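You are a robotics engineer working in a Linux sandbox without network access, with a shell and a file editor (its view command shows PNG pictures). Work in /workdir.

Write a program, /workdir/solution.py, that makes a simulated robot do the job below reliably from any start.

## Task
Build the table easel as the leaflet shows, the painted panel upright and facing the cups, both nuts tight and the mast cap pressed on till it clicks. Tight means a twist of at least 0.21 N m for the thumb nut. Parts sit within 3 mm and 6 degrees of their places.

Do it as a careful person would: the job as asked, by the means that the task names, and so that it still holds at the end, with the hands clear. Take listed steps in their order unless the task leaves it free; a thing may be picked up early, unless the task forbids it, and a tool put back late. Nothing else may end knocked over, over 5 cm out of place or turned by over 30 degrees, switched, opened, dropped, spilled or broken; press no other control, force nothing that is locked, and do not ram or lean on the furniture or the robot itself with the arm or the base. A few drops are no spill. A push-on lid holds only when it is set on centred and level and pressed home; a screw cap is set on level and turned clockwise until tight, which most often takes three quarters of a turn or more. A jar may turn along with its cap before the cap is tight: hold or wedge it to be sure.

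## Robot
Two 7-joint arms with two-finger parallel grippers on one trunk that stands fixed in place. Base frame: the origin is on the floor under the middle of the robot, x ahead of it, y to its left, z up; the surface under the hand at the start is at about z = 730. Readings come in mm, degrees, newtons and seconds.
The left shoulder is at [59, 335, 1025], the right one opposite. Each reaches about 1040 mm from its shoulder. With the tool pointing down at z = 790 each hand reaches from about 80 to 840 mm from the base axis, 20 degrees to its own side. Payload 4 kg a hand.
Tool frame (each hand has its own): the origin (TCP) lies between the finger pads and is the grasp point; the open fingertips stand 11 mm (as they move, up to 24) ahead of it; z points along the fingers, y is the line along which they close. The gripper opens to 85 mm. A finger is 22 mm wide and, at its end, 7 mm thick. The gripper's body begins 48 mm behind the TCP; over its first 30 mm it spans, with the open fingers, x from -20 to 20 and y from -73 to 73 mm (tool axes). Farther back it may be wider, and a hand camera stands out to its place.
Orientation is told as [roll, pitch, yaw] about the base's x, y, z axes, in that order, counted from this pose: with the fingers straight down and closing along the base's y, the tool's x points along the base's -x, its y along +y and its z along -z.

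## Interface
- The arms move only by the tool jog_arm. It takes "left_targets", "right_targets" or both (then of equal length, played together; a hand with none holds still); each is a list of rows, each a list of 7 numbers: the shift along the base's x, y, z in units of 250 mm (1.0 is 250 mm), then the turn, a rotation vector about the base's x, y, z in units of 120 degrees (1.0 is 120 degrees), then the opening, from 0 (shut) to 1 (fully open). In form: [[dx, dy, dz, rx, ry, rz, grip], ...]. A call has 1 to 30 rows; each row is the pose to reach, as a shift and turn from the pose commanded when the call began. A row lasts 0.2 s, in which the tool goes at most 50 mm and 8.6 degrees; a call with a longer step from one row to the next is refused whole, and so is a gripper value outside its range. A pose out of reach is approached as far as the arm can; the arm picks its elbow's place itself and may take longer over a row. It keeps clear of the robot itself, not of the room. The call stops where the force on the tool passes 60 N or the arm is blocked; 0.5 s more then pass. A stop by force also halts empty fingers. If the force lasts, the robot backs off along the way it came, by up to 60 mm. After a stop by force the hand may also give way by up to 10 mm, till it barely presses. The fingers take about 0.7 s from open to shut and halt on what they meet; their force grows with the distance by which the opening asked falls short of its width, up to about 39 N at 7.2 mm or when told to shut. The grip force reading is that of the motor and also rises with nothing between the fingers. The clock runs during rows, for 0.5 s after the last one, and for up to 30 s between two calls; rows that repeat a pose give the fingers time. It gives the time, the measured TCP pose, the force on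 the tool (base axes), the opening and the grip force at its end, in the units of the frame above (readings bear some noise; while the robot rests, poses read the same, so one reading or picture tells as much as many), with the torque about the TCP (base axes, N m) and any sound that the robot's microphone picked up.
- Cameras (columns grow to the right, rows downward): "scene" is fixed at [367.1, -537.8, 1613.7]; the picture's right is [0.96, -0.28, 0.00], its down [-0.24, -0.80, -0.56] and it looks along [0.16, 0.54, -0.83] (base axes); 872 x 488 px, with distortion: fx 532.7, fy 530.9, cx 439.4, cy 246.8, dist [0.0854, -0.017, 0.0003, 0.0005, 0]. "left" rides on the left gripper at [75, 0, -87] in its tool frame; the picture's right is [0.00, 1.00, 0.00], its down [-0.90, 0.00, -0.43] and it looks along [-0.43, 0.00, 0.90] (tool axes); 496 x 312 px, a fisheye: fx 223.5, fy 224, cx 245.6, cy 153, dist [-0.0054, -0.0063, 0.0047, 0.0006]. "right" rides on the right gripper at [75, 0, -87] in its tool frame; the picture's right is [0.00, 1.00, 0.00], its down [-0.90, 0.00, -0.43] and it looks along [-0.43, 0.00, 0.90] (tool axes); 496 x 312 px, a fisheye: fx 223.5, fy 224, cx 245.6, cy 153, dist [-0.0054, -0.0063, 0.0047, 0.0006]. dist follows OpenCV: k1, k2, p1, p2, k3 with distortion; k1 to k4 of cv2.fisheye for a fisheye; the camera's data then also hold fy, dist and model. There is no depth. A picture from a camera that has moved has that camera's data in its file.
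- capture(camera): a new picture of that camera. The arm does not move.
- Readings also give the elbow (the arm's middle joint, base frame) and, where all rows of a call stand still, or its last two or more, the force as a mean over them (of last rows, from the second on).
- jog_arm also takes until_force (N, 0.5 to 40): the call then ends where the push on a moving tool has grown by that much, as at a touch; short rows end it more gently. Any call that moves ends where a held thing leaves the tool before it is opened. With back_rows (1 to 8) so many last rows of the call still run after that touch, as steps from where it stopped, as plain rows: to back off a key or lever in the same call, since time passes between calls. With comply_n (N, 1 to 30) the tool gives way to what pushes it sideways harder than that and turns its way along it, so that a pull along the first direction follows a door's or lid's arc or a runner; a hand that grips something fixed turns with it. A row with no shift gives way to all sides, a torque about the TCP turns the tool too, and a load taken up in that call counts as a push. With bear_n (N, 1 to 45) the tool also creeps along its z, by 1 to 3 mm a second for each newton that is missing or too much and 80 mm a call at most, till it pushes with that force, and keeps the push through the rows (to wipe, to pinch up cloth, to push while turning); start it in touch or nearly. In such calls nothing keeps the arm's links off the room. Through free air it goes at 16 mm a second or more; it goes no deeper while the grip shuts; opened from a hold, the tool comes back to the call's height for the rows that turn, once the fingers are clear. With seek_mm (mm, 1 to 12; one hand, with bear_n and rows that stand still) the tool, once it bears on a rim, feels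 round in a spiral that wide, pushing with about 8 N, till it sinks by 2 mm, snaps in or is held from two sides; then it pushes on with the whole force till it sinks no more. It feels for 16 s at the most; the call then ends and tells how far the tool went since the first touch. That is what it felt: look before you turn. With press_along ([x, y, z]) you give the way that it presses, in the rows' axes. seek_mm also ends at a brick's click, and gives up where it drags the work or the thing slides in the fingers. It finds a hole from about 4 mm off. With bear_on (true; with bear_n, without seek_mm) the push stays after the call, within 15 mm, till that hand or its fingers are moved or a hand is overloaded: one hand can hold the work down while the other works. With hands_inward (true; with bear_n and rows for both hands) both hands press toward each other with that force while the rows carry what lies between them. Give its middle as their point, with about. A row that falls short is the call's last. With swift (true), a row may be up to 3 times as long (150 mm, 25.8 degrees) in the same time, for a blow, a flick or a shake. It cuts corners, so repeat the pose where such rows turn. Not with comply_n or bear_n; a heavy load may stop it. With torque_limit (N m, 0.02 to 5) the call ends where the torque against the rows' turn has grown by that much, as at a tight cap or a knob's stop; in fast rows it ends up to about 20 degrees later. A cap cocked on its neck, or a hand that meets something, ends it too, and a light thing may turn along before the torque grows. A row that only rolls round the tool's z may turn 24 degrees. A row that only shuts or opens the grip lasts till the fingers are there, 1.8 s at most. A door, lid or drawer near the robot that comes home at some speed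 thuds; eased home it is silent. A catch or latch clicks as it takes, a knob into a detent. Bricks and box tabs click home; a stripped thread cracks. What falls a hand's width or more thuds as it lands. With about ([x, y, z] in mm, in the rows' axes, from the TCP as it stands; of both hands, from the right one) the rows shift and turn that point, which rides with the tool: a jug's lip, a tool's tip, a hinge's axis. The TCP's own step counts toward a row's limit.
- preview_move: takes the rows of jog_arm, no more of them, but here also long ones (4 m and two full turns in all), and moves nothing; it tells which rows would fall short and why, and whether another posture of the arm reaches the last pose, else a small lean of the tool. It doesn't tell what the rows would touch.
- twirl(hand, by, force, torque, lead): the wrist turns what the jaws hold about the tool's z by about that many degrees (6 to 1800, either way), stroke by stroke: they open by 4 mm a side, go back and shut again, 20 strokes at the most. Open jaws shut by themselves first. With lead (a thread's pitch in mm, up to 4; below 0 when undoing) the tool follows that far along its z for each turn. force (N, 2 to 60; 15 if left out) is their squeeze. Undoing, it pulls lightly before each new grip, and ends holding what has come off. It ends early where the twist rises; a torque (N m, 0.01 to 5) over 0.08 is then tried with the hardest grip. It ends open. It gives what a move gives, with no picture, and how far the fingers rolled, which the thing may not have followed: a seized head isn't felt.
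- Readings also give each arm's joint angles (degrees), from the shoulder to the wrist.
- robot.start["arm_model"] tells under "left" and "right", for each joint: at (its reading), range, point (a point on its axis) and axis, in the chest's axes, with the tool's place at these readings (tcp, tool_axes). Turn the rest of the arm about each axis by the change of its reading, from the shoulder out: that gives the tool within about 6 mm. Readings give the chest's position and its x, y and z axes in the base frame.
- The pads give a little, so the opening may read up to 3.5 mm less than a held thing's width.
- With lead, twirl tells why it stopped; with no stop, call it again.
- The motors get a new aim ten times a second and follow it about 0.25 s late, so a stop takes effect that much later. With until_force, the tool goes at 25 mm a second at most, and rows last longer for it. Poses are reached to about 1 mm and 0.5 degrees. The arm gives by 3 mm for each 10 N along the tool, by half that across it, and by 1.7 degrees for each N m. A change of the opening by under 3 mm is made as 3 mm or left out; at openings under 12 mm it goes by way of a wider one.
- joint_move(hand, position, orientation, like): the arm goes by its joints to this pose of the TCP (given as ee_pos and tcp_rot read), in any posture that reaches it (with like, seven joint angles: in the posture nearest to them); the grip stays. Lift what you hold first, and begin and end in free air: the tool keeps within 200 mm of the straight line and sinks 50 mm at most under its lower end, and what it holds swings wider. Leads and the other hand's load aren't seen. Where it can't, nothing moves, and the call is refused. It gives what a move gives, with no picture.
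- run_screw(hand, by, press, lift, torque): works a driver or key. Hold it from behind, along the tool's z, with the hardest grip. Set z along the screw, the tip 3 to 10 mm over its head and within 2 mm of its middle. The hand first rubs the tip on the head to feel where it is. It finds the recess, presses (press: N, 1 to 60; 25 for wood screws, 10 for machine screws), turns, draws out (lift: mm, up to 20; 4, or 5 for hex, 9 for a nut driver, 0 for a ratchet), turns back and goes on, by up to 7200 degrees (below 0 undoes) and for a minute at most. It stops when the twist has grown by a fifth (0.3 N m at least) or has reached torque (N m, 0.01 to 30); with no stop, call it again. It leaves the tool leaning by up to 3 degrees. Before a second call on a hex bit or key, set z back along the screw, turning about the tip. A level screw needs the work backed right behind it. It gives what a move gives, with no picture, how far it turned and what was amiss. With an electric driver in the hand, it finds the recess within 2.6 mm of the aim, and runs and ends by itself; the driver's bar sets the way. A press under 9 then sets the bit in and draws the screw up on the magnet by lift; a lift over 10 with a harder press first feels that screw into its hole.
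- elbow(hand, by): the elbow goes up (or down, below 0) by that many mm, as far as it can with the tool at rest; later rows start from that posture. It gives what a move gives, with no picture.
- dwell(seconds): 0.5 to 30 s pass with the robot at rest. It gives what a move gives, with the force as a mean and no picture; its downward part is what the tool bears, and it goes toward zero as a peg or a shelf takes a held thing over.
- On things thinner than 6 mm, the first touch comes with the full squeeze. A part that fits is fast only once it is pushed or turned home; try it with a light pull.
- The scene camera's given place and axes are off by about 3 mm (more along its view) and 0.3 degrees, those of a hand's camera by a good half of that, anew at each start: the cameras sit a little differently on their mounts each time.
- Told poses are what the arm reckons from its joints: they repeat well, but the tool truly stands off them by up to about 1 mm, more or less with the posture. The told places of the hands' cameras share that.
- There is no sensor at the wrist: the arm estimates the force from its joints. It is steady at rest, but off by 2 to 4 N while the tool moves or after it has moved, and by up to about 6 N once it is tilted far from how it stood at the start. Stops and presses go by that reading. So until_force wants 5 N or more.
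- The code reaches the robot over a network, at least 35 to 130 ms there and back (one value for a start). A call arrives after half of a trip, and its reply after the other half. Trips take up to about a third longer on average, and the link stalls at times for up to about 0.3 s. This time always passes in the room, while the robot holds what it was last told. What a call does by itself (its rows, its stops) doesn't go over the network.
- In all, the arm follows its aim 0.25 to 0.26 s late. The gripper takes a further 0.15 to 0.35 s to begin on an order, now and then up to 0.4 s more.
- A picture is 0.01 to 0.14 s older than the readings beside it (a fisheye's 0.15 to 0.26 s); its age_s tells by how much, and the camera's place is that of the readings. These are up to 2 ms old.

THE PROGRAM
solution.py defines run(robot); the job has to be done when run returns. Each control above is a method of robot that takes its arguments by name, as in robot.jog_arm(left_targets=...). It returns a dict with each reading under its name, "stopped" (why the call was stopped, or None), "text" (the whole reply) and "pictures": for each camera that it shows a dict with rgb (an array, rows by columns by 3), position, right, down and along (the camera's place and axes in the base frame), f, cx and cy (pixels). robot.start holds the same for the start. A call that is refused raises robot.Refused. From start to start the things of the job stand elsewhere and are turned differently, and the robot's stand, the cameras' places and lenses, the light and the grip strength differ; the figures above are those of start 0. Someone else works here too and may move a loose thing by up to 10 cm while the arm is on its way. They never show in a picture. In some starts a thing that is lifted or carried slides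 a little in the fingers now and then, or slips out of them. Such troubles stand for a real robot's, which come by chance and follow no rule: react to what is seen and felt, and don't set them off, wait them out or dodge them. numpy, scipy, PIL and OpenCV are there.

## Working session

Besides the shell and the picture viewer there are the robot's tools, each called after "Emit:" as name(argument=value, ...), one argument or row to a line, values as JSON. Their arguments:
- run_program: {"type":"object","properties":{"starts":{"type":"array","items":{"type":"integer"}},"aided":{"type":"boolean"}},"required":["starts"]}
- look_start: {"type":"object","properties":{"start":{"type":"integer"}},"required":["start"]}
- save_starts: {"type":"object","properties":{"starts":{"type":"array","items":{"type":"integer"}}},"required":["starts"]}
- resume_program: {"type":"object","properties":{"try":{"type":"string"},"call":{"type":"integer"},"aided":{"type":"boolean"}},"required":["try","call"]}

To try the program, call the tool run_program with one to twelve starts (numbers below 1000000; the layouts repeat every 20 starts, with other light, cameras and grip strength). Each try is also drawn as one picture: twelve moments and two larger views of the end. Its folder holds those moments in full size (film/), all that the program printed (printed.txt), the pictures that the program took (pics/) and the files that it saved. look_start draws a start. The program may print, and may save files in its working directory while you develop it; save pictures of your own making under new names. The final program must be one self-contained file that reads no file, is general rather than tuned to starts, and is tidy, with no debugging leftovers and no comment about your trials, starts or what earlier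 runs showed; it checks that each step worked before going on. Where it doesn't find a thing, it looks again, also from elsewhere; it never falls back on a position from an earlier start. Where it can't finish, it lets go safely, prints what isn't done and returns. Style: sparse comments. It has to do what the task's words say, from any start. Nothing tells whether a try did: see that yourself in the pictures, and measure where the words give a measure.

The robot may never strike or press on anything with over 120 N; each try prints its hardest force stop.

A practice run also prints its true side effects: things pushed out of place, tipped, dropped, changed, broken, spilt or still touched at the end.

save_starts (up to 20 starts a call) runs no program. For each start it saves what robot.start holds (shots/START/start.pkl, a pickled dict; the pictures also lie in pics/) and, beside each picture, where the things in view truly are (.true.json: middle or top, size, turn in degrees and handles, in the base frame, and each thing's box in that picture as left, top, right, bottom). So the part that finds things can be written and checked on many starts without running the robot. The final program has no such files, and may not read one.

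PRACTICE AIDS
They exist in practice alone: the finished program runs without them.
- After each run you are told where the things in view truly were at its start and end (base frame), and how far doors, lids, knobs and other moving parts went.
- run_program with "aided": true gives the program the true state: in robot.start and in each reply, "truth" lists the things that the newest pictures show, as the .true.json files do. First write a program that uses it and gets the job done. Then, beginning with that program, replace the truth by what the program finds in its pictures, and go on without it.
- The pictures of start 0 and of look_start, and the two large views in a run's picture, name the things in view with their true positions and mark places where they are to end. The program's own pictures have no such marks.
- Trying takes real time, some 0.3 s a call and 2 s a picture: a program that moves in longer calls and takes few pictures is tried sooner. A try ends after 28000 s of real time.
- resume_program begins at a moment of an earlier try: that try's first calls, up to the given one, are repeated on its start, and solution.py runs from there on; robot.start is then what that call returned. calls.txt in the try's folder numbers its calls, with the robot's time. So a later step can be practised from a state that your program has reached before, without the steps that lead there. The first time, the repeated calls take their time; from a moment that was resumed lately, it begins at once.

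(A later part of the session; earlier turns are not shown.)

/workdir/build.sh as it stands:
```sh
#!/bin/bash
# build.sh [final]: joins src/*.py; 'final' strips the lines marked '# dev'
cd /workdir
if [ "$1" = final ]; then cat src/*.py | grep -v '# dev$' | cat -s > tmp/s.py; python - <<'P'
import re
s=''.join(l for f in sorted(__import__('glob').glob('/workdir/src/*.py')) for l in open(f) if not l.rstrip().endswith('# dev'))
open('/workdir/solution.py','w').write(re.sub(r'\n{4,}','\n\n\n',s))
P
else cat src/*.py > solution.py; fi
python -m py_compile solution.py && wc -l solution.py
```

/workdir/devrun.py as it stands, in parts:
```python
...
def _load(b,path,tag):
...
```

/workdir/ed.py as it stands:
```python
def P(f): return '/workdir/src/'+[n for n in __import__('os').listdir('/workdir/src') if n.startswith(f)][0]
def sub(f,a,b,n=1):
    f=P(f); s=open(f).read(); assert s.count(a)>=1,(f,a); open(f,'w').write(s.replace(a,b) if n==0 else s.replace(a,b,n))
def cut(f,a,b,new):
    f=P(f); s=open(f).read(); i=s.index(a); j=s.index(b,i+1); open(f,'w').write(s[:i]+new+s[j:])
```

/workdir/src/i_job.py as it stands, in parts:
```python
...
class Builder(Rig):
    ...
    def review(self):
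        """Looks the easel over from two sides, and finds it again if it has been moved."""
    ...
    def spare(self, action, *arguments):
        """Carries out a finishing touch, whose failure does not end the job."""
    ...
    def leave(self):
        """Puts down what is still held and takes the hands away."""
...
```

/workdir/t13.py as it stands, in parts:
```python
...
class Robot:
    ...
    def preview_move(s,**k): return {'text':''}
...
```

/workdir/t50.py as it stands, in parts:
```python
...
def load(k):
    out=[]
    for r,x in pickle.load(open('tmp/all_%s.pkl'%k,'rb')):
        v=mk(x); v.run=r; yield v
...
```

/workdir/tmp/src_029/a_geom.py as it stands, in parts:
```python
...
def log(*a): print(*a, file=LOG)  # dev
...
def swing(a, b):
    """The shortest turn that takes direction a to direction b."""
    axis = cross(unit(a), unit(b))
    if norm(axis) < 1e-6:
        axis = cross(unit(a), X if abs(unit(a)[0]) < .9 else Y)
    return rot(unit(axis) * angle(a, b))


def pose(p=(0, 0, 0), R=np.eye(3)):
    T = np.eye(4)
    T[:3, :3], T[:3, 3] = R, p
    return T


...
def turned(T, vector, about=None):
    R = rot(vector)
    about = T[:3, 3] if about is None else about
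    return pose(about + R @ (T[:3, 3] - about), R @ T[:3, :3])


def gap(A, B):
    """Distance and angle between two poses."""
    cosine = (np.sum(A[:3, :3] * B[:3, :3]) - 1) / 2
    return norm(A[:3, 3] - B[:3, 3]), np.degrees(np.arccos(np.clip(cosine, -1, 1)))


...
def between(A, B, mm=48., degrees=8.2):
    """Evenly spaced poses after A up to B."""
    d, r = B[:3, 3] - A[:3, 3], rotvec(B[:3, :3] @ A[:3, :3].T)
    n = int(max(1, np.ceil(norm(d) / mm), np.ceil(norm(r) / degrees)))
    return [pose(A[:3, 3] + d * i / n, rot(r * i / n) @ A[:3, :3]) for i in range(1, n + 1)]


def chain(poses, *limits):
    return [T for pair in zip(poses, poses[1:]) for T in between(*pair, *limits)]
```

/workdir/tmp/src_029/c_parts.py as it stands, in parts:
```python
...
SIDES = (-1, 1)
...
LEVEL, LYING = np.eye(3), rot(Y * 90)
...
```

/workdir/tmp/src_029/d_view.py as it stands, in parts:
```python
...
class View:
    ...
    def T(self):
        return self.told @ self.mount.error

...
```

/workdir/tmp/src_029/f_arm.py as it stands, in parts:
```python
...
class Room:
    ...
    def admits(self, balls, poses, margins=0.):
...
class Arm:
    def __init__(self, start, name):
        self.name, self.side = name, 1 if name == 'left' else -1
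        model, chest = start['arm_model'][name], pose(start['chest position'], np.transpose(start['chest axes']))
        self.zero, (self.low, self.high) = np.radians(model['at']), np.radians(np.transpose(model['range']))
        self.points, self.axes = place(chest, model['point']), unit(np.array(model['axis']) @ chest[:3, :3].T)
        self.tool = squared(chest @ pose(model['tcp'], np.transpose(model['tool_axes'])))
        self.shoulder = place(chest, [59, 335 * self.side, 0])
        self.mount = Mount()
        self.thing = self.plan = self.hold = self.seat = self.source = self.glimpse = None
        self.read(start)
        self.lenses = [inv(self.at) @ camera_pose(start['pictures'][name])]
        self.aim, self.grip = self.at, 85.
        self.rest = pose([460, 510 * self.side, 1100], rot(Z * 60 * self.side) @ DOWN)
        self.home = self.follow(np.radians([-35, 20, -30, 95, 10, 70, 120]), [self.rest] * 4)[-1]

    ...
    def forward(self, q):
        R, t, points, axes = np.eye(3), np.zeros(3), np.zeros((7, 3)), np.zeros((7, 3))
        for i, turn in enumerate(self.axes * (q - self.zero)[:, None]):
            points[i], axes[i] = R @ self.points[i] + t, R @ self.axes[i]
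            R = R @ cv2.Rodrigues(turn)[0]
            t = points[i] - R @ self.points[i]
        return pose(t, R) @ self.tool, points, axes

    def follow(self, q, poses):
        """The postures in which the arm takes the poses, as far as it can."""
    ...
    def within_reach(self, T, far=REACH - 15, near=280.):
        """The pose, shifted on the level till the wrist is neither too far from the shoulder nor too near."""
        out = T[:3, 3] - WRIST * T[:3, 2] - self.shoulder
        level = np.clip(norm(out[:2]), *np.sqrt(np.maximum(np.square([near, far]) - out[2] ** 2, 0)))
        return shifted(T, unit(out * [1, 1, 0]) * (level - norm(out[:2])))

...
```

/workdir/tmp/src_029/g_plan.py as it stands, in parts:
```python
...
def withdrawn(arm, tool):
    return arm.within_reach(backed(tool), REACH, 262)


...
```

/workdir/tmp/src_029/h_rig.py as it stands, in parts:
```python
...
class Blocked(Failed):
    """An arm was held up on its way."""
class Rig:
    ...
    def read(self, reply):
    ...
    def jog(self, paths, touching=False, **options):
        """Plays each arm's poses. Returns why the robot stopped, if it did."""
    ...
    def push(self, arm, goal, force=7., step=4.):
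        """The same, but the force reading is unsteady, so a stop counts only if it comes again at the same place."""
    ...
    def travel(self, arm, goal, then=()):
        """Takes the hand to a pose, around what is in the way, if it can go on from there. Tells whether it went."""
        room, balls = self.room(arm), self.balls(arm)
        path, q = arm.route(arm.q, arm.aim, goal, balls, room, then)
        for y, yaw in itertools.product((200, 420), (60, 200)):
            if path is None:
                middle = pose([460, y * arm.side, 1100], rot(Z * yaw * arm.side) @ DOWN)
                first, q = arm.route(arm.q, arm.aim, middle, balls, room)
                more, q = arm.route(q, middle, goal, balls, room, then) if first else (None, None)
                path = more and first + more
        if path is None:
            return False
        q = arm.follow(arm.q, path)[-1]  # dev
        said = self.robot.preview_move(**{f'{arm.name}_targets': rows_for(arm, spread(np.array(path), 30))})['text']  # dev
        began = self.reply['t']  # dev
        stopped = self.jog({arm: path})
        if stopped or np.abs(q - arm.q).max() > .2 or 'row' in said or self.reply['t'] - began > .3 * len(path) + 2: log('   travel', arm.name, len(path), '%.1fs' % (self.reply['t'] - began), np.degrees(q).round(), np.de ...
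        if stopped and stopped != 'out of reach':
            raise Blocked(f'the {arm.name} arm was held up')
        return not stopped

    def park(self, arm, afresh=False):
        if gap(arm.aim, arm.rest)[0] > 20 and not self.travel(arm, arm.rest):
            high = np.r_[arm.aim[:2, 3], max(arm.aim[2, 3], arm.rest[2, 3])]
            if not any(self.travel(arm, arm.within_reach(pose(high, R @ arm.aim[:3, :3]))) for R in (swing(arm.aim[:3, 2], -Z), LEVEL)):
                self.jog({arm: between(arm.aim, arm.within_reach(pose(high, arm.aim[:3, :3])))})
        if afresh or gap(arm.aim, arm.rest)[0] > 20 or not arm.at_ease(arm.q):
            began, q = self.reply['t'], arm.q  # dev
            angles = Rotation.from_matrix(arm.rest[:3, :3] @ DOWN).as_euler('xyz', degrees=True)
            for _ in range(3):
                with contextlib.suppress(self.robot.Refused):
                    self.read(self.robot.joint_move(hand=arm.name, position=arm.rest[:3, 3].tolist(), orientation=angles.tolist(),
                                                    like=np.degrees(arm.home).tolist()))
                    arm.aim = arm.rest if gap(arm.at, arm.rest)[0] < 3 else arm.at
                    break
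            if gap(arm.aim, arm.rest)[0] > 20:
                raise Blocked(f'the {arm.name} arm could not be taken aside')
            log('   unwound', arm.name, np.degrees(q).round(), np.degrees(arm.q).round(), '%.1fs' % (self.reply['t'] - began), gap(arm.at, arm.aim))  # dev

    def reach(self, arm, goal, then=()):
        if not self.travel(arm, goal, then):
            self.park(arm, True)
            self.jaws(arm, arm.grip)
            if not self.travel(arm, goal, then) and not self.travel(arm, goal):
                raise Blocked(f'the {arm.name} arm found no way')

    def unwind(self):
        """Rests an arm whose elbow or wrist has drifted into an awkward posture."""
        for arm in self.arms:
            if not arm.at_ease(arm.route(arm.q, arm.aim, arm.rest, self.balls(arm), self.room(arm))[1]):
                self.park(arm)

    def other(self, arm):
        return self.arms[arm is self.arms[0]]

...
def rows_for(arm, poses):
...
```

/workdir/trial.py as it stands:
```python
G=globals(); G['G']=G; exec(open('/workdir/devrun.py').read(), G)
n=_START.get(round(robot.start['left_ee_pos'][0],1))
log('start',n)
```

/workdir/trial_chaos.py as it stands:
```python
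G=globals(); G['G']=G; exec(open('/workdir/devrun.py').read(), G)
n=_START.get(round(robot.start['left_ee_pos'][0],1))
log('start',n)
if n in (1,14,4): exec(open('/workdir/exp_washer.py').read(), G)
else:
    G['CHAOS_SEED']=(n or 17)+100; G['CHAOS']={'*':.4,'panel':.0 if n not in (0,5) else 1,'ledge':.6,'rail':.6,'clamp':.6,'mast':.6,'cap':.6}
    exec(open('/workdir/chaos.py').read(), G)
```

```bash
cd /workdir && python - <<'P'
from ed import *
cut('h',"""        said = self.robot.preview_move(""","""        if afresh or gap(arm.aim, arm.rest)""",'''        began = self.reply['t']  # dev
        arm.trail = [arm.aim, *path]
        stopped = self.jog({arm: path})
        log('   travel', arm.name, len(path), '%.1fs' % (self.reply['t'] - began), np.degrees(q).round(), np.degrees(arm.q).round(), stopped or 'every row is in reach')  # dev
        if stopped and stopped != 'out of reach':
            raise Blocked(f'the {arm.name} arm was held up')
        return not stopped and self.reaches(arm, then)

    def reaches(self, arm, poses):
        """The arm picks its elbow's place itself, so only the robot can tell for sure whether it gets on from here."""
        if not len(poses):
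            return True
        reply = self.robot.preview_move(**{f'{arm.name}_targets': rows_for(arm, poses)})
        if 'every row is in reach' not in reply['text']: log('   PREVIEW', np.degrees(arm.q).round(), len(poses), reply['text'][:200])  # dev
        return 'fall short' not in reply['text']

    def rise(self, arm):
        """Takes a hand up to where its joints can be unwound without sweeping over anything."""
        def above(T, R=LEVEL):
            return arm.within_reach(pose([*T[:2, 3], max(T[2, 3], HIGH)], R @ T[:3, :3]))

        for attempt in range(4):
            if not any(self.travel(arm, above(arm.aim, R)) for R in (swing(arm.aim[:3, 2], -Z), LEVEL)):
                room, balls = self.room(arm), self.balls(arm)
                if not room.admits(balls, between(arm.aim, above(arm.aim), 16), -1):
                    self.push(arm, withdrawn(arm, arm.aim), 12, 5)
                if room.admits(balls, between(arm.aim, above(arm.aim), 16), -1):
                    self.jog({arm: between(arm.aim, above(arm.aim))})
                else:
                    self.push(arm, above(arm.aim), 12, 5)
            log('   risen', attempt, arm.aim[:3, 3].round(), np.degrees(arm.q).round())  # dev
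            if arm.aim[2, 3] > HIGH - 50:
                return
            # The elbow is in its own way: it is raised, or else the hand goes back the way it came.
            here = min(range(len(arm.trail)), key=lambda i: np.hypot(*gap(arm.trail[i], arm.aim)))
            back = chain([arm.aim, *arm.trail[here::-1]])
            if attempt and self.room(arm).admits(self.balls(arm), chain([arm.aim, *back], 16), -1):
                self.jog({arm: back})
            else:
                with contextlib.suppress(self.robot.Refused):
                    self.read(self.robot.elbow(hand=arm.name, by=200))
                    log('   elbow', np.degrees(arm.q).round(), self.reply['text'][:60], self.reply['stopped'])  # dev
        raise Blocked(f'the {arm.name} arm could not be raised')

    def park(self, arm, afresh=False):
        if gap(arm.aim, arm.rest)[0] > 20 and not self.travel(arm, arm.rest):
            self.rise(arm)
''')
sub('f',"self.aim, self.grip = self.at, 85.","self.aim, self.grip, self.trail = self.at, 85., [self.at]")
P
sed -n 1,21p src/h_rig.py; grep -n "preview\|joint_move" t13.py t40.py | cut -c1-160; grep -B3 -A3 "STOP out of reach" runs/028_start91/log.txt | cut -c1-200; grep -n joint_move runs/028_start91/calls.txt | head -3
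```

```text
# ---------------------------------------------------------------- moving and looking

# The table stands in a corner: the arms keep within this distance to the left of the mat's middle.
WALL = 662.


class Astray(Exception):
    """A thing is not where it was believed to be."""


class Lost(Failed):
    """A thing is nowhere to be seen."""


class Blocked(Failed):
    """An arm was held up on its way."""


class Rig:
t13.py:17:    def preview_move(s,**k): return {'text':''}
t13.py:18:    def joint_move(s,hand,position,orientation,like):
   home False left 0.2 off [0.6 0.4 0. ] [2.6 0.7 3.4] [-0.29  0.24 -0.23]
153 done #[29] upright m0.84 [ 1.9  0.5  0.2 -0.1  0.3  0.1]
== ('peg', -1) t=153.0 cpu=64 mem=177
   STOP out of reach ["left hand out of reach, approached as far as the arm can: row 4 (row 4: the arm would meet the robot's body; short by 45.0 mm and 0.0 degrees)"]
   unwound left [108.  36.  69. 137. -48. -25. 176.] [-43.  20. -28.  75.   9.  87. 136.] 7.5s (0.33166247903551255, 0.22360677504447465)
plan ('peg', -1) right w15.2 [  0.   0. -12.] c14.4 (z[ 0.3 -0.  -1. ] x[-1.   0.  -0.3] s334) (z[ 0.3  0.5 -0.8] x[-1.   0.1 -0.2] s407) [29. 29.]
   travel right 10 3.7s [ -7.  36. -50. 128.  72.  37.  82.] [ -8.  37. -52. 128.  73.  38.  81.] every row is in reach
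98:98 166.8 s joint_move
151:151 233.9 s joint_move
205:205 331.3 s joint_move
```

Emit:
save_starts(
  starts=[103,91,98],
)

```text
shots/103: start.pkl, pics/000_scene.true.json, pics/000_right.true.json, pics/000_left.true.json
shots/91: start.pkl, pics/000_scene.true.json, pics/000_right.true.json, pics/000_left.true.json
shots/98: start.pkl, pics/000_scene.true.json, pics/000_right.true.json, pics/000_left.true.json
```

```bash
cd /workdir && python - <<'P'
from ed import *
sub('h',"WALL = 662.\n","WALL = 662.\n# From this height a hand may swing about without meeting the easel.\nHIGH = 1170.\n")
P
./build.sh; sed -n 92,98p runs/028_start91/calls.txt; cat > exp_park.py <<'E'
import pickle
_init0=Builder.__init__
class _P:
    def __init__(s,r,st): s._r=r; s.start=st
    def __getattr__(s,k): return getattr(s._r,k)
def _init(s,robot):
    t=robot.start['t']; n,run,tag=(91,'028',('peg',-1)) if t<300 else (103,'030',('cup',-1))
    _init0(s,_P(robot,pickle.load(open('/workdir/shots/%d/start.pkl'%n,'rb'))))
    _load(s,'/workdir/runs/%s_start%d/states.pkl'%(run,n),tag); s.read(robot.start); s.t0=t
    for a in s.arms: a.aim,a.grip,a.trail=a.at,max(a.opening,3),[a.at]
Builder.__init__=_init
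def _b(s):
    log('t0',s.t0,[np.degrees(a.q).round() for a in s.arms])
    if 1000<s.t0<1105:
        for side in SIDES: s.spare(s.reseat,side)
    s.leave(); s.review()
Builder.build=_b
E
head -3 trial_chaos.py > trial.py; echo "exec(open('/workdir/exp_park.py').read(), G)" >> trial.py
```

```text
2783 solution.py
92 147.0 s jog_arm
93 148.8 s jog_arm
94 150.3 s jog_arm
95 153.0 s jog_arm
96 153.2 s capture
97 159.3 s jog_arm
98 166.8 s joint_move
```

Emit:
resume_program(
  try="028_start91",
  call=96,
)

```text
start 91: the program ran to its end; ended at 190 s after 13 calls; force stops 0; side effects: none; picture: runs/032_start91/film.png
truly, at the start (base frame, mm): easel upright middle [502.0, 190.0, 752.0], turned -90.0 degrees; thick washer middle [365.0, -185.0, 752.0], turned -90.0 degrees; white water cup middle [365.0, -318.0, 759.0], turned -75.0 degrees; easel upright middle [502.0, 246.0, 752.0], turned -90.0 degrees; thick washer middle [365.0, -235.0, 752.0], turned -90.0 degrees; white water cup middle [639.0, -165.0, 759.0], turned 152.0 degrees; dark peg middle [453.0, -175.0, 750.0], turned -90.0 degrees; dark peg middle [453.0, -227.0, 750.0], turned -90.0 degrees; dark peg middle [437.0, -279.0, 750.0], turned -90.0 degrees; grooved ledge middle [375.0, 5.0, 757.0], turned -90.0 degrees; easel cross rail middle [402.0, 457.0, 743.0], turned 177.0 degrees; short mast middle [412.0, 377.0, 749.0], turned -90.0 degrees; painted panel middle [599.0, -295.0, 817.0], turned -90.0 degrees; panel clamp middle [620.0, 347.0, 749.0], turned -39.0 degrees; thumb nut middle [316.0, -135.0, 742.0], turned -93.0 degrees; thumb nut middle [500.0, -439.0, 744.0], turned 178.0 degrees
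truly, at the end (base frame, mm): easel upright middle [560.0, -85.0, 850.0], turned -90.0 degrees; thick washer middle [365.0, -185.0, 752.0], turned -90.0 degrees; white water cup middle [365.0, -318.0, 759.0], turned -75.0 degrees; easel upright middle [560.0, 95.0, 850.0], turned -90.0 degrees; thick washer middle [365.0, -235.0, 752.0], turned -90.0 degrees; white water cup middle [475.0, -356.0, 759.0], turned 137.0 degrees; dark peg middle [453.0, -175.0, 750.0], turned -90.0 degrees; dark peg middle [453.0, -227.0, 750.0], turned -90.0 degrees; dark peg middle [437.0, -279.0, 750.0], turned -90.0 degrees; grooved ledge middle [375.0, 5.0, 757.0], turned -90.0 degrees; easel cross rail middle [402.0, 457.0, 743.0], turned 177.0 degrees; short mast middle [412.0, 377.0, 749.0], turned -90.0 degrees; painted panel middle [598.0, -295.0, 817.0], turned -90.0 degrees; panel clamp middle [620.0, 347.0, 749.0], turned -39.0 degrees; thumb nut middle [316.0, -135.0, 742.0], turned -93.0 degrees; thumb nut middle [500.0, -439.0, 744.0], turned 178.0 degrees
```

Emit:
resume_program(
  try="030_start103",
  call=601,
)

```text
start 103: the program ran to its end; ended at 1166 s after 33 calls; force stops 0; side effects: none; picture: runs/033_start103/film.png
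truly, at the start (base frame, mm): easel upright middle [502.0, 340.0, 752.0], turned -90.0 degrees; thick washer middle [365.0, -35.0, 752.0], turned -90.0 degrees; white water cup middle [471.0, -177.0, 759.0], turned 151.0 degrees; easel upright middle [502.0, 396.0, 752.0], turned -90.0 degrees; thick washer middle [365.0, -85.0, 752.0], turned -90.0 degrees; white water cup middle [545.0, -133.0, 759.0], turned 110.0 degrees; dark peg middle [453.0, -25.0, 750.0], turned -90.0 degrees; dark peg middle [453.0, -77.0, 750.0], turned -90.0 degrees; dark peg middle [437.0, -129.0, 750.0], turned -90.0 degrees; grooved ledge middle [375.0, 155.0, 757.0], turned -90.0 degrees; easel cross rail middle [490.0, 460.0, 753.0], turned 0.0 degrees; short mast middle [412.0, 527.0, 749.0], turned -90.0 degrees; painted panel middle [598.0, -145.0, 817.0], turned -90.0 degrees; panel clamp middle [556.0, 603.0, 743.0], turned 11.0 degrees; thumb nut middle [506.0, -236.0, 749.0], turned 113.0 degrees; thumb nut middle [326.0, -106.0, 749.0], turned 88.0 degrees
truly, at the end (base frame, mm): easel upright middle [561.0, 68.0, 850.0], turned -92.0 degrees; thick washer middle [561.0, 68.0, 938.0], turned -99.0 degrees; white water cup middle [471.0, -177.0, 759.0], turned 151.0 degrees; easel upright middle [559.0, 248.0, 850.0], turned -91.0 degrees; thick washer middle [559.0, 247.0, 938.0], turned -83.0 degrees; white water cup middle [545.0, -133.0, 759.0], turned 110.0 degrees; dark peg middle [559.0, 68.0, 799.0], turned -91.0 degrees; dark peg middle [557.0, 248.0, 800.0], turned -88.0 degrees; dark peg middle [565.0, 157.0, 927.0], turned -91.0 degrees; grooved ledge middle [553.0, 158.0, 818.0], turned -89.0 degrees; easel cross rail middle [559.0, 157.0, 925.0],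 turned -89.0 degrees; short mast middle [560.0, 157.0, 958.0], turned -89.0 degrees; painted panel middle [536.0, 157.0, 888.0], turned -89.0 degrees; panel clamp middle [548.0, 157.0, 964.0], turned -89.0 degrees; thumb nut middle [559.0, 247.0, 947.0], turned 145.0 degrees; thumb nut middle [561.0, 68.0, 947.0], turned 71.0 degrees
```

Emit:
resume_program(
  try="030_start103",
  call=606,
)

```text
start 103: the program ran to its end; ended at 1158 s after 12 calls; force stops 0; side effects: none; picture: runs/034_start103/film.png
truly, at the start (base frame, mm): easel upright middle [502.0, 340.0, 752.0], turned -90.0 degrees; thick washer middle [365.0, -35.0, 752.0], turned -90.0 degrees; white water cup middle [471.0, -177.0, 759.0], turned 151.0 degrees; easel upright middle [502.0, 396.0, 752.0], turned -90.0 degrees; thick washer middle [365.0, -85.0, 752.0], turned -90.0 degrees; white water cup middle [545.0, -133.0, 759.0], turned 110.0 degrees; dark peg middle [453.0, -25.0, 750.0], turned -90.0 degrees; dark peg middle [453.0, -77.0, 750.0], turned -90.0 degrees; dark peg middle [437.0, -129.0, 750.0], turned -90.0 degrees; grooved ledge middle [375.0, 155.0, 757.0], turned -90.0 degrees; easel cross rail middle [490.0, 460.0, 753.0], turned 0.0 degrees; short mast middle [412.0, 527.0, 749.0], turned -90.0 degrees; painted panel middle [598.0, -145.0, 817.0], turned -90.0 degrees; panel clamp middle [556.0, 603.0, 743.0], turned 11.0 degrees; thumb nut middle [506.0, -236.0, 749.0], turned 113.0 degrees; thumb nut middle [326.0, -106.0, 749.0], turned 88.0 degrees
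truly, at the end (base frame, mm): easel upright middle [561.0, 68.0, 850.0], turned -92.0 degrees; thick washer middle [561.0, 68.0, 938.0], turned -99.0 degrees; white water cup middle [471.0, -177.0, 759.0], turned 151.0 degrees; easel upright middle [559.0, 248.0, 850.0], turned -91.0 degrees; thick washer middle [558.0, 247.0, 938.0], turned -83.0 degrees; white water cup middle [545.0, -133.0, 759.0], turned 110.0 degrees; dark peg middle [558.0, 68.0, 799.0], turned -91.0 degrees; dark peg middle [554.0, 248.0, 799.0], turned -89.0 degrees; dark peg middle [564.0, 157.0, 927.0], turned -91.0 degrees; grooved ledge middle [553.0, 158.0, 818.0], turned -89.0 degrees; easel cross rail middle [559.0, 157.0, 925.0], turned -89.0 degrees; short mast middle [559.0, 157.0, 958.0], turned -89.0 degrees; painted panel middle [536.0, 157.0, 888.0], turned -89.0 degrees; panel clamp middle [547.0, 157.0, 964.0], turned -89.0 degrees; thumb nut middle [559.0, 247.0, 947.0], turned 146.0 degrees; thumb nut middle [561.0, 68.0, 947.0], turned 71.0 degrees
```

```bash
cd /workdir && for r in 032_start91 033_start103 034_start103; do echo "## $r"; cut -c1-190 runs/$r/log.txt | sed 's/  */ /g'; done
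```

```text
## 032_start91
start None
t0 153.2 [array([101., 68., 62., 140., -19., -34., 120.]), array([-63., 31., -69., 74., 29., 93., 119.])]
 STOP out of reach ["left hand out of reach, approached as far as the arm can: row 4 (row 4: the arm would meet the robot's body; short by 34.0 mm and 0.0 degrees)"]
 risen 0 [ 489. 93. 1011.] [108. 36. 69. 137. -48. -25. 176.]
 elbow [108. 36. 69. 137. -48. -25. 176.] t: 159.0
left_ee_pos: [489.1, 93.6, 1010.2]
left_tcp_rot: [0 None
 STOP out of reach ["left hand out of reach, approached as far as the arm can: row 1 (row 1: the arm would meet the robot's body; short by 40.0 mm and 0.0 degrees)"]
 risen 1 [ 489. 94. 1010.] [108. 36. 69. 137. -48. -25. 176.]
 travel left 51 13.0s [ 54. 31. 55. 51. -26. 108. 169.] [ 48. 28. 42. 51. -19. 106. 164.] every row is in reach
 risen 2 [ 490. 94. 1170.] [ 48. 28. 42. 51. -19. 106. 164.]
 unwound left [ 48. 28. 42. 51. -19. 106. 164.] [-43. 20. -29. 75. 9. 88. 136.] 4.8s (0.31622776601681996, 0.19999999999616758)
 travel left 12 3.5s [ 20. 41. -32. 54. 21. 90. 75.] [ 20. 41. -31. 54. 20. 90. 75.] every row is in reach
 travel left 7 2.5s [-22. 54. -54. 66. 1. 76. 133.] [-23. 54. -54. 66. 1. 76. 133.] every row is in reach
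186 review #[30, 31] base m0.78 upright m0.80 upright m0.69
 travel left 10 3.4s [-52. 22. -43. 75. 15. 89. 131.] [-53. 22. -44. 75. 16. 89. 130.] every row is in reach
END 189.8 []
## 033_start103
start None
t0 1103.2 [array([ 7., 31., 38., 104., -74., 89., -46.]), array([-43., 20., -28., 75., 9., 88., 136.])]
 travel left 29 8.2s [ 58. 59. -19. 103. 79. 82. -163.] [ 58. 59. -18. 102. 78. 82. -162.] every row is in reach
 reseat left [ 0.77 0.45 -0.45] False [ 0.99 -0.18 -0.13] [-3.8 -2.3 0.3]
1128 reseated #[122, 123] peg m0.05
 travel left 33 8.8s [-82. 88. -54. 137. 43. -15. 68.] [-80. 84. -49. 138. 57. -21. 54.] every row is in reach
 reseat left [ 0.67 -0.66 -0.34] False [0.96 0.11 0.25] [-3.6 1.7 0.9]
1148 reseated #[124, 125] peg m0.03
 travel left 13 4.3s [-65. 46. -97. 74. 48. 106. 102.] [-66. 42. -90. 74. 43. 102. 106.] every row is in reach
 unwound left [-66. 42. -90. 74. 43. 102. 106.] [-44. 20. -29. 75. 10. 88. 136.] 4.3s (0.3000000000000303, 0.24487766449027462)
 travel left 7 2.3s [-28. 22. -38. 92. -5. 61. 115.] [-27. 22. -37. 92. -5. 61. 115.] every row is in reach
 travel left 6 2.2s [ 28. 33. -19. 70. 28. 89. 42.] [35. 32. -6. 70. 22. 86. 47.] every row is in reach
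 moved clamp 182 253 583 9 [ 0.1 -2. -0.1 0.3 3.3 -0.1]
1161 review #[126, 127] base m0.73 upright m0.59 upright m0.00 peg m0.00 peg m0.00 ledge m0.51 rail m0.55 washer m0.00 washer m0.00 nut m0.73 nut m0.00 mast m0.61 peg m0.38 panel m0.85 clamp
 travel left 10 4.8s [-25. 17. -0. 76. 0. 87. 144.] [-25. 17. -1. 76. 0. 87. 144.] every row is in reach
END 1165.9 []
## 034_start103
start None
t0 1115.0 [array([ -85., -66., -134., 119., 87., 22., -175.]), array([-43., 20., -28., 75., 9., 88., 136.])]
 STOP out of reach ["left hand out of reach, approached as far as the arm can: row 1 (row 1: the arm would meet the robot's body; short by 44.0 mm and 0.0 degrees)"]
 risen 0 [475. 62. 809.] [ -85. -66. -134. 119. 87. 22. -175.]
 elbow [ -85. -66. -134. 119. 87. 22. -175.] t: 1118.2
left_ee_pos: [474.7, 62.5, 808.6]
left_tcp_rot: [0 None
 STOP out of reach ["left hand out of reach, approached as far as the arm can: row 1 (row 1: the arm would meet the robot's body; short by 45.0 mm and 0.0 degrees)"]
 risen 1 [475. 62. 809.] [ -85. -66. -134. 119. 87. 22. -175.]
 STOP out of reach ["left hand out of reach, approached as far as the arm can: row 1 (row 1: the arm would meet the robot's body; short by 44.0 mm and 0.0 degrees)"]
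 risen 2 [475. 63. 810.] [ -85. -66. -134. 119. 86. 22. -175.]
 STOP out of reach ["left hand out of reach, approached as far as the arm can: row 1 (row 1: the arm would meet the robot's body; short by 44.0 mm and 0.0 degrees)"]
 risen 3 [474. 63. 808.] [ -85. -66. -134. 119. 87. 22. -175.]
1126 review #[] base m0.00 upright m0.00 upright m0.00 peg m0.00 peg m0.00 ledge m0.00 rail m0.00 washer m0.00 washer m0.00 nut m0.00 nut m0.00 mast m0.00 peg m0.00 panel m0.00 clamp m0.00 c
 STOP out of reach ["left hand out of reach, approached as far as the arm can: row 1 (row 1: the arm would meet the robot's body; short by 34.0 mm and 0.0 degrees)"]
 risen 0 [474. 63. 819.] [ -86. -64. -136. 119. 87. 24. -174.]
 elbow [-104. -55. -162. 120. 96. 48. -175.] t: 1142.9
left_ee_pos: [475.1, 62.8, 819.1]
left_tcp_rot: [0 None
 travel left 8 2.8s [-104. -12. -163. 102. 66. 66. -105.] [ -92. -13. -148. 102. 63. 63. -103.] every row is in reach
 risen 1 [ 474. 63. 1170.] [ -92. -13. -148. 102. 63. 63. -103.]
 unwound left [ -92. -13. -148. 102. 63. 63. -103.] [-44. 20. -29. 75. 9. 87. 136.] 12.8s (0.860232526704227, 0.17315466812055572)
END 1158.5 []
```

```bash
cd /workdir && python - <<'P'
from ed import *
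cut('h',"""        for attempt in range(4):
            if not any(self.travel(arm, above""","""        raise Blocked(f'the {arm.name} arm could not be raised')""",'''        def follow(*way):
            clear = self.room(arm).admits(self.balls(arm), chain([arm.aim, *way], 16, 4), -1)
            if clear:
                self.jog({arm: chain([arm.aim, *way])})
            return clear

        for attempt in range(5):
            if not any(self.travel(arm, above(arm.aim, R)) for R in (swing(arm.aim[:3, 2], -Z), LEVEL)) and not follow(above(arm.aim)):
                self.push(arm, withdrawn(arm, arm.aim), 12, 5)
                if not follow(above(arm.aim)):
                    self.push(arm, above(arm.aim), 12, 5)
            log('   risen', attempt, arm.aim[:3, 3].round(), np.degrees(arm.q).round())  # dev
            if arm.aim[2, 3] > HIGH - 50:
                return
            # The arm is in its own way: it rolls off the wrist's stop or goes back the way it came, and lifts its elbow.
            if attempt % 2 or not follow(turned(arm.aim, arm.forward(arm.q)[2][6] * -40 * np.sign(arm.q[6]))):
                here = min(range(len(arm.trail)), key=lambda i: np.hypot(*gap(arm.trail[i], arm.aim)))
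                follow(*arm.trail[here::-1])
            with contextlib.suppress(self.robot.Refused):
                self.read(self.robot.elbow(hand=arm.name, by=200))
''')
P
./build.sh
```

```text
2782 solution.py
```

Emit:
resume_program(
  try="028_start91",
  call=96,
)

```text
start 91: the program ran to its end; ended at 198 s after 12 calls; force stops 0; side effects: none; picture: runs/035_start91/film.png
truly, at the start (base frame, mm): easel upright middle [502.0, 190.0, 752.0], turned -90.0 degrees; thick washer middle [365.0, -185.0, 752.0], turned -90.0 degrees; white water cup middle [365.0, -318.0, 759.0], turned -75.0 degrees; easel upright middle [502.0, 246.0, 752.0], turned -90.0 degrees; thick washer middle [365.0, -235.0, 752.0], turned -90.0 degrees; white water cup middle [639.0, -165.0, 759.0], turned 152.0 degrees; dark peg middle [453.0, -175.0, 750.0], turned -90.0 degrees; dark peg middle [453.0, -227.0, 750.0], turned -90.0 degrees; dark peg middle [437.0, -279.0, 750.0], turned -90.0 degrees; grooved ledge middle [375.0, 5.0, 757.0], turned -90.0 degrees; easel cross rail middle [402.0, 457.0, 743.0], turned 177.0 degrees; short mast middle [412.0, 377.0, 749.0], turned -90.0 degrees; painted panel middle [599.0, -295.0, 817.0], turned -90.0 degrees; panel clamp middle [620.0, 347.0, 749.0], turned -39.0 degrees; thumb nut middle [316.0, -135.0, 742.0], turned -93.0 degrees; thumb nut middle [500.0, -439.0, 744.0], turned 178.0 degrees
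truly, at the end (base frame, mm): easel upright middle [560.0, -85.0, 850.0], turned -90.0 degrees; thick washer middle [365.0, -185.0, 752.0], turned -90.0 degrees; white water cup middle [365.0, -318.0, 759.0], turned -75.0 degrees; easel upright middle [560.0, 95.0, 850.0], turned -90.0 degrees; thick washer middle [365.0, -235.0, 752.0], turned -90.0 degrees; white water cup middle [475.0, -356.0, 759.0], turned 137.0 degrees; dark peg middle [453.0, -175.0, 750.0], turned -90.0 degrees; dark peg middle [453.0, -227.0, 750.0], turned -90.0 degrees; dark peg middle [437.0, -279.0, 750.0], turned -90.0 degrees; grooved ledge middle [375.0, 5.0, 757.0], turned -90.0 degrees; easel cross rail middle [402.0, 457.0, 743.0], turned 177.0 degrees; short mast middle [412.0, 377.0, 749.0], turned -90.0 degrees; painted panel middle [598.0, -295.0, 817.0], turned -90.0 degrees; panel clamp middle [620.0, 347.0, 749.0], turned -39.0 degrees; thumb nut middle [316.0, -135.0, 742.0], turned -93.0 degrees; thumb nut middle [500.0, -439.0, 744.0], turned 178.0 degrees
```

Emit:
resume_program(
  try="030_start103",
  call=606,
)

```text
start 103: the program ran to its end; ended at 1144 s after 10 calls; force stops 0; side effects: none; picture: runs/036_start103/film.png
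truly, at the start (base frame, mm): easel upright middle [502.0, 340.0, 752.0], turned -90.0 degrees; thick washer middle [365.0, -35.0, 752.0], turned -90.0 degrees; white water cup middle [471.0, -177.0, 759.0], turned 151.0 degrees; easel upright middle [502.0, 396.0, 752.0], turned -90.0 degrees; thick washer middle [365.0, -85.0, 752.0], turned -90.0 degrees; white water cup middle [545.0, -133.0, 759.0], turned 110.0 degrees; dark peg middle [453.0, -25.0, 750.0], turned -90.0 degrees; dark peg middle [453.0, -77.0, 750.0], turned -90.0 degrees; dark peg middle [437.0, -129.0, 750.0], turned -90.0 degrees; grooved ledge middle [375.0, 155.0, 757.0], turned -90.0 degrees; easel cross rail middle [490.0, 460.0, 753.0], turned 0.0 degrees; short mast middle [412.0, 527.0, 749.0], turned -90.0 degrees; painted panel middle [598.0, -145.0, 817.0], turned -90.0 degrees; panel clamp middle [556.0, 603.0, 743.0], turned 11.0 degrees; thumb nut middle [506.0, -236.0, 749.0], turned 113.0 degrees; thumb nut middle [326.0, -106.0, 749.0], turned 88.0 degrees
truly, at the end (base frame, mm): easel upright middle [561.0, 68.0, 850.0], turned -92.0 degrees; thick washer middle [561.0, 68.0, 938.0], turned -99.0 degrees; white water cup middle [471.0, -177.0, 759.0], turned 151.0 degrees; easel upright middle [559.0, 248.0, 850.0], turned -91.0 degrees; thick washer middle [558.0, 247.0, 938.0], turned -83.0 degrees; white water cup middle [545.0, -133.0, 759.0], turned 110.0 degrees; dark peg middle [558.0, 68.0, 799.0], turned -91.0 degrees; dark peg middle [554.0, 248.0, 799.0], turned -89.0 degrees; dark peg middle [564.0, 157.0, 927.0], turned -91.0 degrees; grooved ledge middle [553.0, 158.0, 818.0], turned -89.0 degrees; easel cross rail middle [559.0, 157.0, 925.0],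 turned -89.0 degrees; short mast middle [559.0, 157.0, 958.0], turned -89.0 degrees; painted panel middle [536.0, 157.0, 888.0], turned -89.0 degrees; panel clamp middle [547.0, 157.0, 964.0], turned -89.0 degrees; thumb nut middle [559.0, 247.0, 947.0], turned 146.0 degrees; thumb nut middle [561.0, 68.0, 947.0], turned 71.0 degrees
```

```bash
cd /workdir && for r in 035_start91 036_start103; do echo "## $r"; cut -c1-170 runs/$r/log.txt | sed 's/  */ /g' | sed -n 3,10p; done; head -3 trial_chaos.py > trial.py; cat all13.sh; sed -n 10,24p t13.py | cut -c1-200
```

```text
## 035_start91
 STOP out of reach ["left hand out of reach, approached as far as the arm can: row 4 (row 4: the arm would meet the robot's body; short by 34.0 mm and 0.0 degrees)"]
 risen 0 [ 489. 93. 1010.] [108. 36. 69. 137. -48. -25. 176.]
 travel left 44 11.7s [ 81. 0. 22. 120. -96. -53. -152.] [ 73. 0. 14. 120. -96. -53. -152.] every row is in reach
 risen 1 [ 489. 93. 1170.] [ 73. 0. 14. 120. -96. -53. -152.]
 unwound left [ 73. 0. 14. 120. -96. -53. -152.] [-44. 20. -28. 75. 9. 88. 136.] 15.2s (0.6082762530298481, 0.3001162312277253)
 travel left 12 3.5s [ 20. 41. -32. 54. 20. 90. 75.] [ 20. 41. -31. 54. 20. 89. 75.] every row is in reach
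 travel left 7 2.4s [-22. 54. -54. 66. 1. 76. 133.] [-23. 55. -55. 66. 2. 76. 132.] every row is in reach
195 review #[30, 31] base m0.81 upright m0.81 upright m0.68
## 036_start103
 STOP out of reach ["left hand out of reach, approached as far as the arm can: row 1 (row 1: the arm would meet the robot's body; short by 44.0 mm and 0.0 degrees)"]
 risen 0 [475. 63. 809.] [ -85. -66. -134. 119. 87. 22. -175.]
 travel left 9 3.2s [-109. -12. -169. 102. 67. 67. -66.] [ -92. -13. -149. 101. 63. 63. -63.] every row is in reach
 risen 1 [ 475. 63. 1170.] [ -92. -13. -149. 101. 63. 63. -63.]
 unwound left [ -92. -13. -149. 101. 63. 63. -63.] [-44. 20. -29. 76. 10. 87. 136.] 10.7s (0.3316624790355297, 0.24487766449325135)
 travel left 7 2.2s [-28. 22. -38. 93. -5. 61. 115.] [-27. 22. -38. 93. -5. 61. 115.] every row is in reach
 travel left 6 2.2s [ 28. 33. -20. 70. 28. 89. 42.] [35. 32. -6. 70. 22. 86. 47.] every row is in reach
 moved clamp 198 256 571 7 [-0.1 -1.4 -0.1 -0. 3. -0.2]
#!/bin/bash
python t13.py 0 2 4 6 8 10 12 14 16 18 > tmp/p0.txt 2>&1 &
python t13.py 1 3 5 7 9 11 13 15 17 19 > tmp/p1.txt 2>&1; wait; sort -n tmp/p0.txt tmp/p1.txt
    elif s.startswith('   no reseat'): out.append('NORESEAT')
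    elif s.startswith('   reseat'): out.append('S'+s.split()[1][0]+s[s.index('['):s.index(']')+1].replace(' ',''))
    elif s.startswith('restage'): out.append('R:'+s.split()[1])
    elif s.startswith('   wrench') and ' 0 300' not in s: out.append('w%s/%s'%tuple(s.split()[2:4]))
dev.log=say
class Robot:
    class Refused(Exception): pass
    def preview_move(s,**k): return {'text':''}
    def joint_move(s,hand,position,orientation,like):
        a=[a for a in s.b.arms if a.name==hand][0]; s.b.reply['t']+=np.degrees(np.abs(a.q-a.home).max())/20+1; a.q=a.home; a.at=a.rest; s.b.resets+=1
class Sim(Builder):
    resets=0; spun=0
    def read(s,r): pass
    def jog(s,paths,touching=False,**o):
        for a,p in paths.items():
```

```bash
cd /workdir && grep -n "def present" -A17 src/i_job.py | cut -d- -f2-; grep "1334 review" runs/030_start103/log.txt | cut -c1-330; grep -h "review #" runs/030_start9[2-9]/log.txt | awk '{if (NF>30) print}' | sed 's/.*mast/mast/' | cut -c1-100; (time bash all13.sh) 2>&1 | cut -c1-170
```

```text
711:    def present(self, thing, view):
        """Whether a picture, or one of two more from elsewhere, shows a fitted part in its place."""
        views = [view]
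        while merit(thing, views[-1:], self.things) < .25:
            view = len(views) < 3 and self.vantage(thing.middle, 120 + thing.shape.radius, views)
            if not view:
                return len(views) < 2
            views.append(view)
            self.follow_easel([view], [thing])
            self.note('again', [view], [thing])  # dev
        return True

    def shove(self, arm, peg, site):
        """Pushes a peg that has just been let go home with the shut fingers, and as much farther as the easel yields."""
        room, beyond = Room([peg]), 9 if site.guides[0].kind == 'rail' else 2
        back = next(d for d in np.arange(0, 40, .5) if room.admits(hand_balls(3), [shifted(arm.aim, -site.way * d)], .5))
        touch = shifted(arm.aim, -site.way * back)
        self.move(arm, shifted(touch, -site.way * 6))
1334 review #[144, 145] base m0.55 upright m0.00 upright m0.33 peg m0.00 peg m0.24 ledge m0.55 rail m0.65 washer m0.01 washer m0.45 nut m0.55 nut m0.67 mast m0.41 peg m0.00 panel m0.68 clamp m0.44 cap m0.16 cup m0.35 cup m0.57
mast m0.44 peg m0.49 panel m0.75 clamp m0.39 cap m0.00 cup m0.67 cup m0.58
mast m0.14 peg m0.00 panel m0.77 clamp m0.41 cap m0.00 cup m0.43 cup m0.68
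mast m0.02 peg m0.00 panel m0.75 clamp m0.44 cap m0.00 cup m0.48 cup m0.70
mast m0.33 peg m0.42 panel m0.59 clamp m0.51 cap m0.00 cup m0.38 cup m0.45
mast m0.52 peg m0.25 panel m0.76 clamp m0.64 cap m0.73 cup m0.54 cup m0.59
mast m0.33 peg m0.02 panel m0.70 clamp m0.64 cap m0.00 cup m0.40 cup m0.63
mast m0.20 peg m0.49 panel m0.63 clamp m0.48 cap m0.00 cup m0.35 cup m0.46
mast m0.44 peg m0.58 panel m0.71 clamp m0.47 cap m0.59 cup m0.45 cup m0.44
                                     ~~~~~~~~~~~~~~^^^^^^^^^^^^
                                     ~~~~~~~~~~~~~~^^^^^^^^^^^^
         ~~~~~^^^^^^
         ~~~~~^^^^^^
    s.heard='' if PRESS else 'snap'; Builder.finish(s,arm,step)
    s.heard='' if PRESS else 'snap'; Builder.finish(s,arm,step)
    try: b.fit(step)
    try: b.fit(step)
  File "/workdir/t13.py", line 59, in finish
  File "/workdir/t13.py", line 59, in finish
  File "/workdir/t13.py", line 67, in <module>
  File "/workdir/t13.py", line 67, in <module>
  File "<string>", line 2352, in persist
  File "<string>", line 2352, in persist
  File "<string>", line 2413, in attempt
  File "<string>", line 2413, in attempt
  File "<string>", line 2416, in fit
  File "<string>", line 2416, in fit
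  File "<string>", line 2452, in finish
  File "<string>", line 2452, in finish
  File "<string>", line 2457, in check_cup
  File "<string>", line 2457, in check_cup
  File "<string>", line 856, in openness
  File "<string>", line 856, in openness
AttributeError: 'NoneType' object has no attribute 'T'
AttributeError: 'NoneType' object has no attribute 'T'
Traceback (most recent call last):
Traceback (most recent call last):

real	0m17.998s
user	0m34.061s
sys	0m0.220s
```

```bash
cd /workdir && sed -i 's/^dev.log=say$/dev.log=say; dev.openness=lambda *a: 2./' t13.py && (time bash all13.sh) 2>&1 | cut -c1-150
```

```text
                                    ~~~~~~^^^^^^^^^^^^^^
         ~~~~~^^^^^^
    s.seen=None; s.face(arm.thing); s.park(s.other(arm))
    try: b.fit(step)
  File "/workdir/t13.py", line 53, in watch
  File "/workdir/t13.py", line 67, in <module>
  File "<string>", line 1541, in rise
  File "<string>", line 1546, in park
  File "<string>", line 2180, in approach
  File "<string>", line 2195, in insert
  File "<string>", line 2352, in persist
  File "<string>", line 2405, in attempt
  File "<string>", line 2416, in fit
0 [50.  0.] t839 p110 u5 cpu19 x661 F0.84 HIT:clamp Sr[0.8-0.21-0.56] Sl[0.80.22-0.56] F0.95 N1
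AttributeError: 'Robot' object has no attribute 'elbow'
Traceback (most recent call last):
1 [0. 0.] t811 p112 u3 cpu30 x611 F0.47 Sr[0.8-0.21-0.56] Sl[0.80.21-0.56] F0.95 N1
3 [-50. 100.] t846 p116 u6 cpu42 x561 R:upright F0.84 HIT:clamp Sl[0.80.21-0.56] Sl[0.63-0.63-0.45] F0.84 N1
5 [-50.   0.] t832 p116 u6 cpu52 x560 R:upright F0.47 Sr[0.8-0.21-0.56] Sr[0.80.22-0.56] F0.95 N1
7 [50. 50.] t852 p113 u2 cpu15 x661 w0/200 F0.83 HIT:clamp Sl[0.80.21-0.56] Sl[0.80.21-0.56] F0.95 N1
9 [ 50. 100.] t852 p117 u2 cpu22 R:cup x661 SHORT F0.83 HIT:clamp Sl[0.80.21-0.56] Sl[0.77-0.45-0.45] F0.95 N1
11 [-50. -50.] t812 p115 u6 cpu13 R:cup x561 F0.47 HIT:clamp Sr[0.8-0.21-0.56] Sl[0.80.21-0.56] F0.95 N1
13 [50. 50.] t851 p112 u3 cpu18 x661 w0/200 F0.83 Sl[0.80.21-0.56] Sl[0.80.21-0.56] F0.95 N1
15 [0. 0.] t812 p112 u5 cpu8 x611 F0.47 Sr[0.8-0.21-0.56] Sl[0.80.22-0.56] F0.95 N1
17 [50. 50.] t884 p110 u3 cpu20 x661 w0/200 F0.83 HIT:clamp Sl[0.80.21-0.56] Sl[0.80.21-0.56] F0.95 N1
19 [-50. 100.] t894 p119 u7 cpu44 R:cup x561 R:upright F0.84 HIT:clamp Sl[0.80.22-0.56] Sl[0.63-0.63-0.45] F0.94 N1

real	4m30.601s
user	5m34.499s
sys	0m0.363s
```

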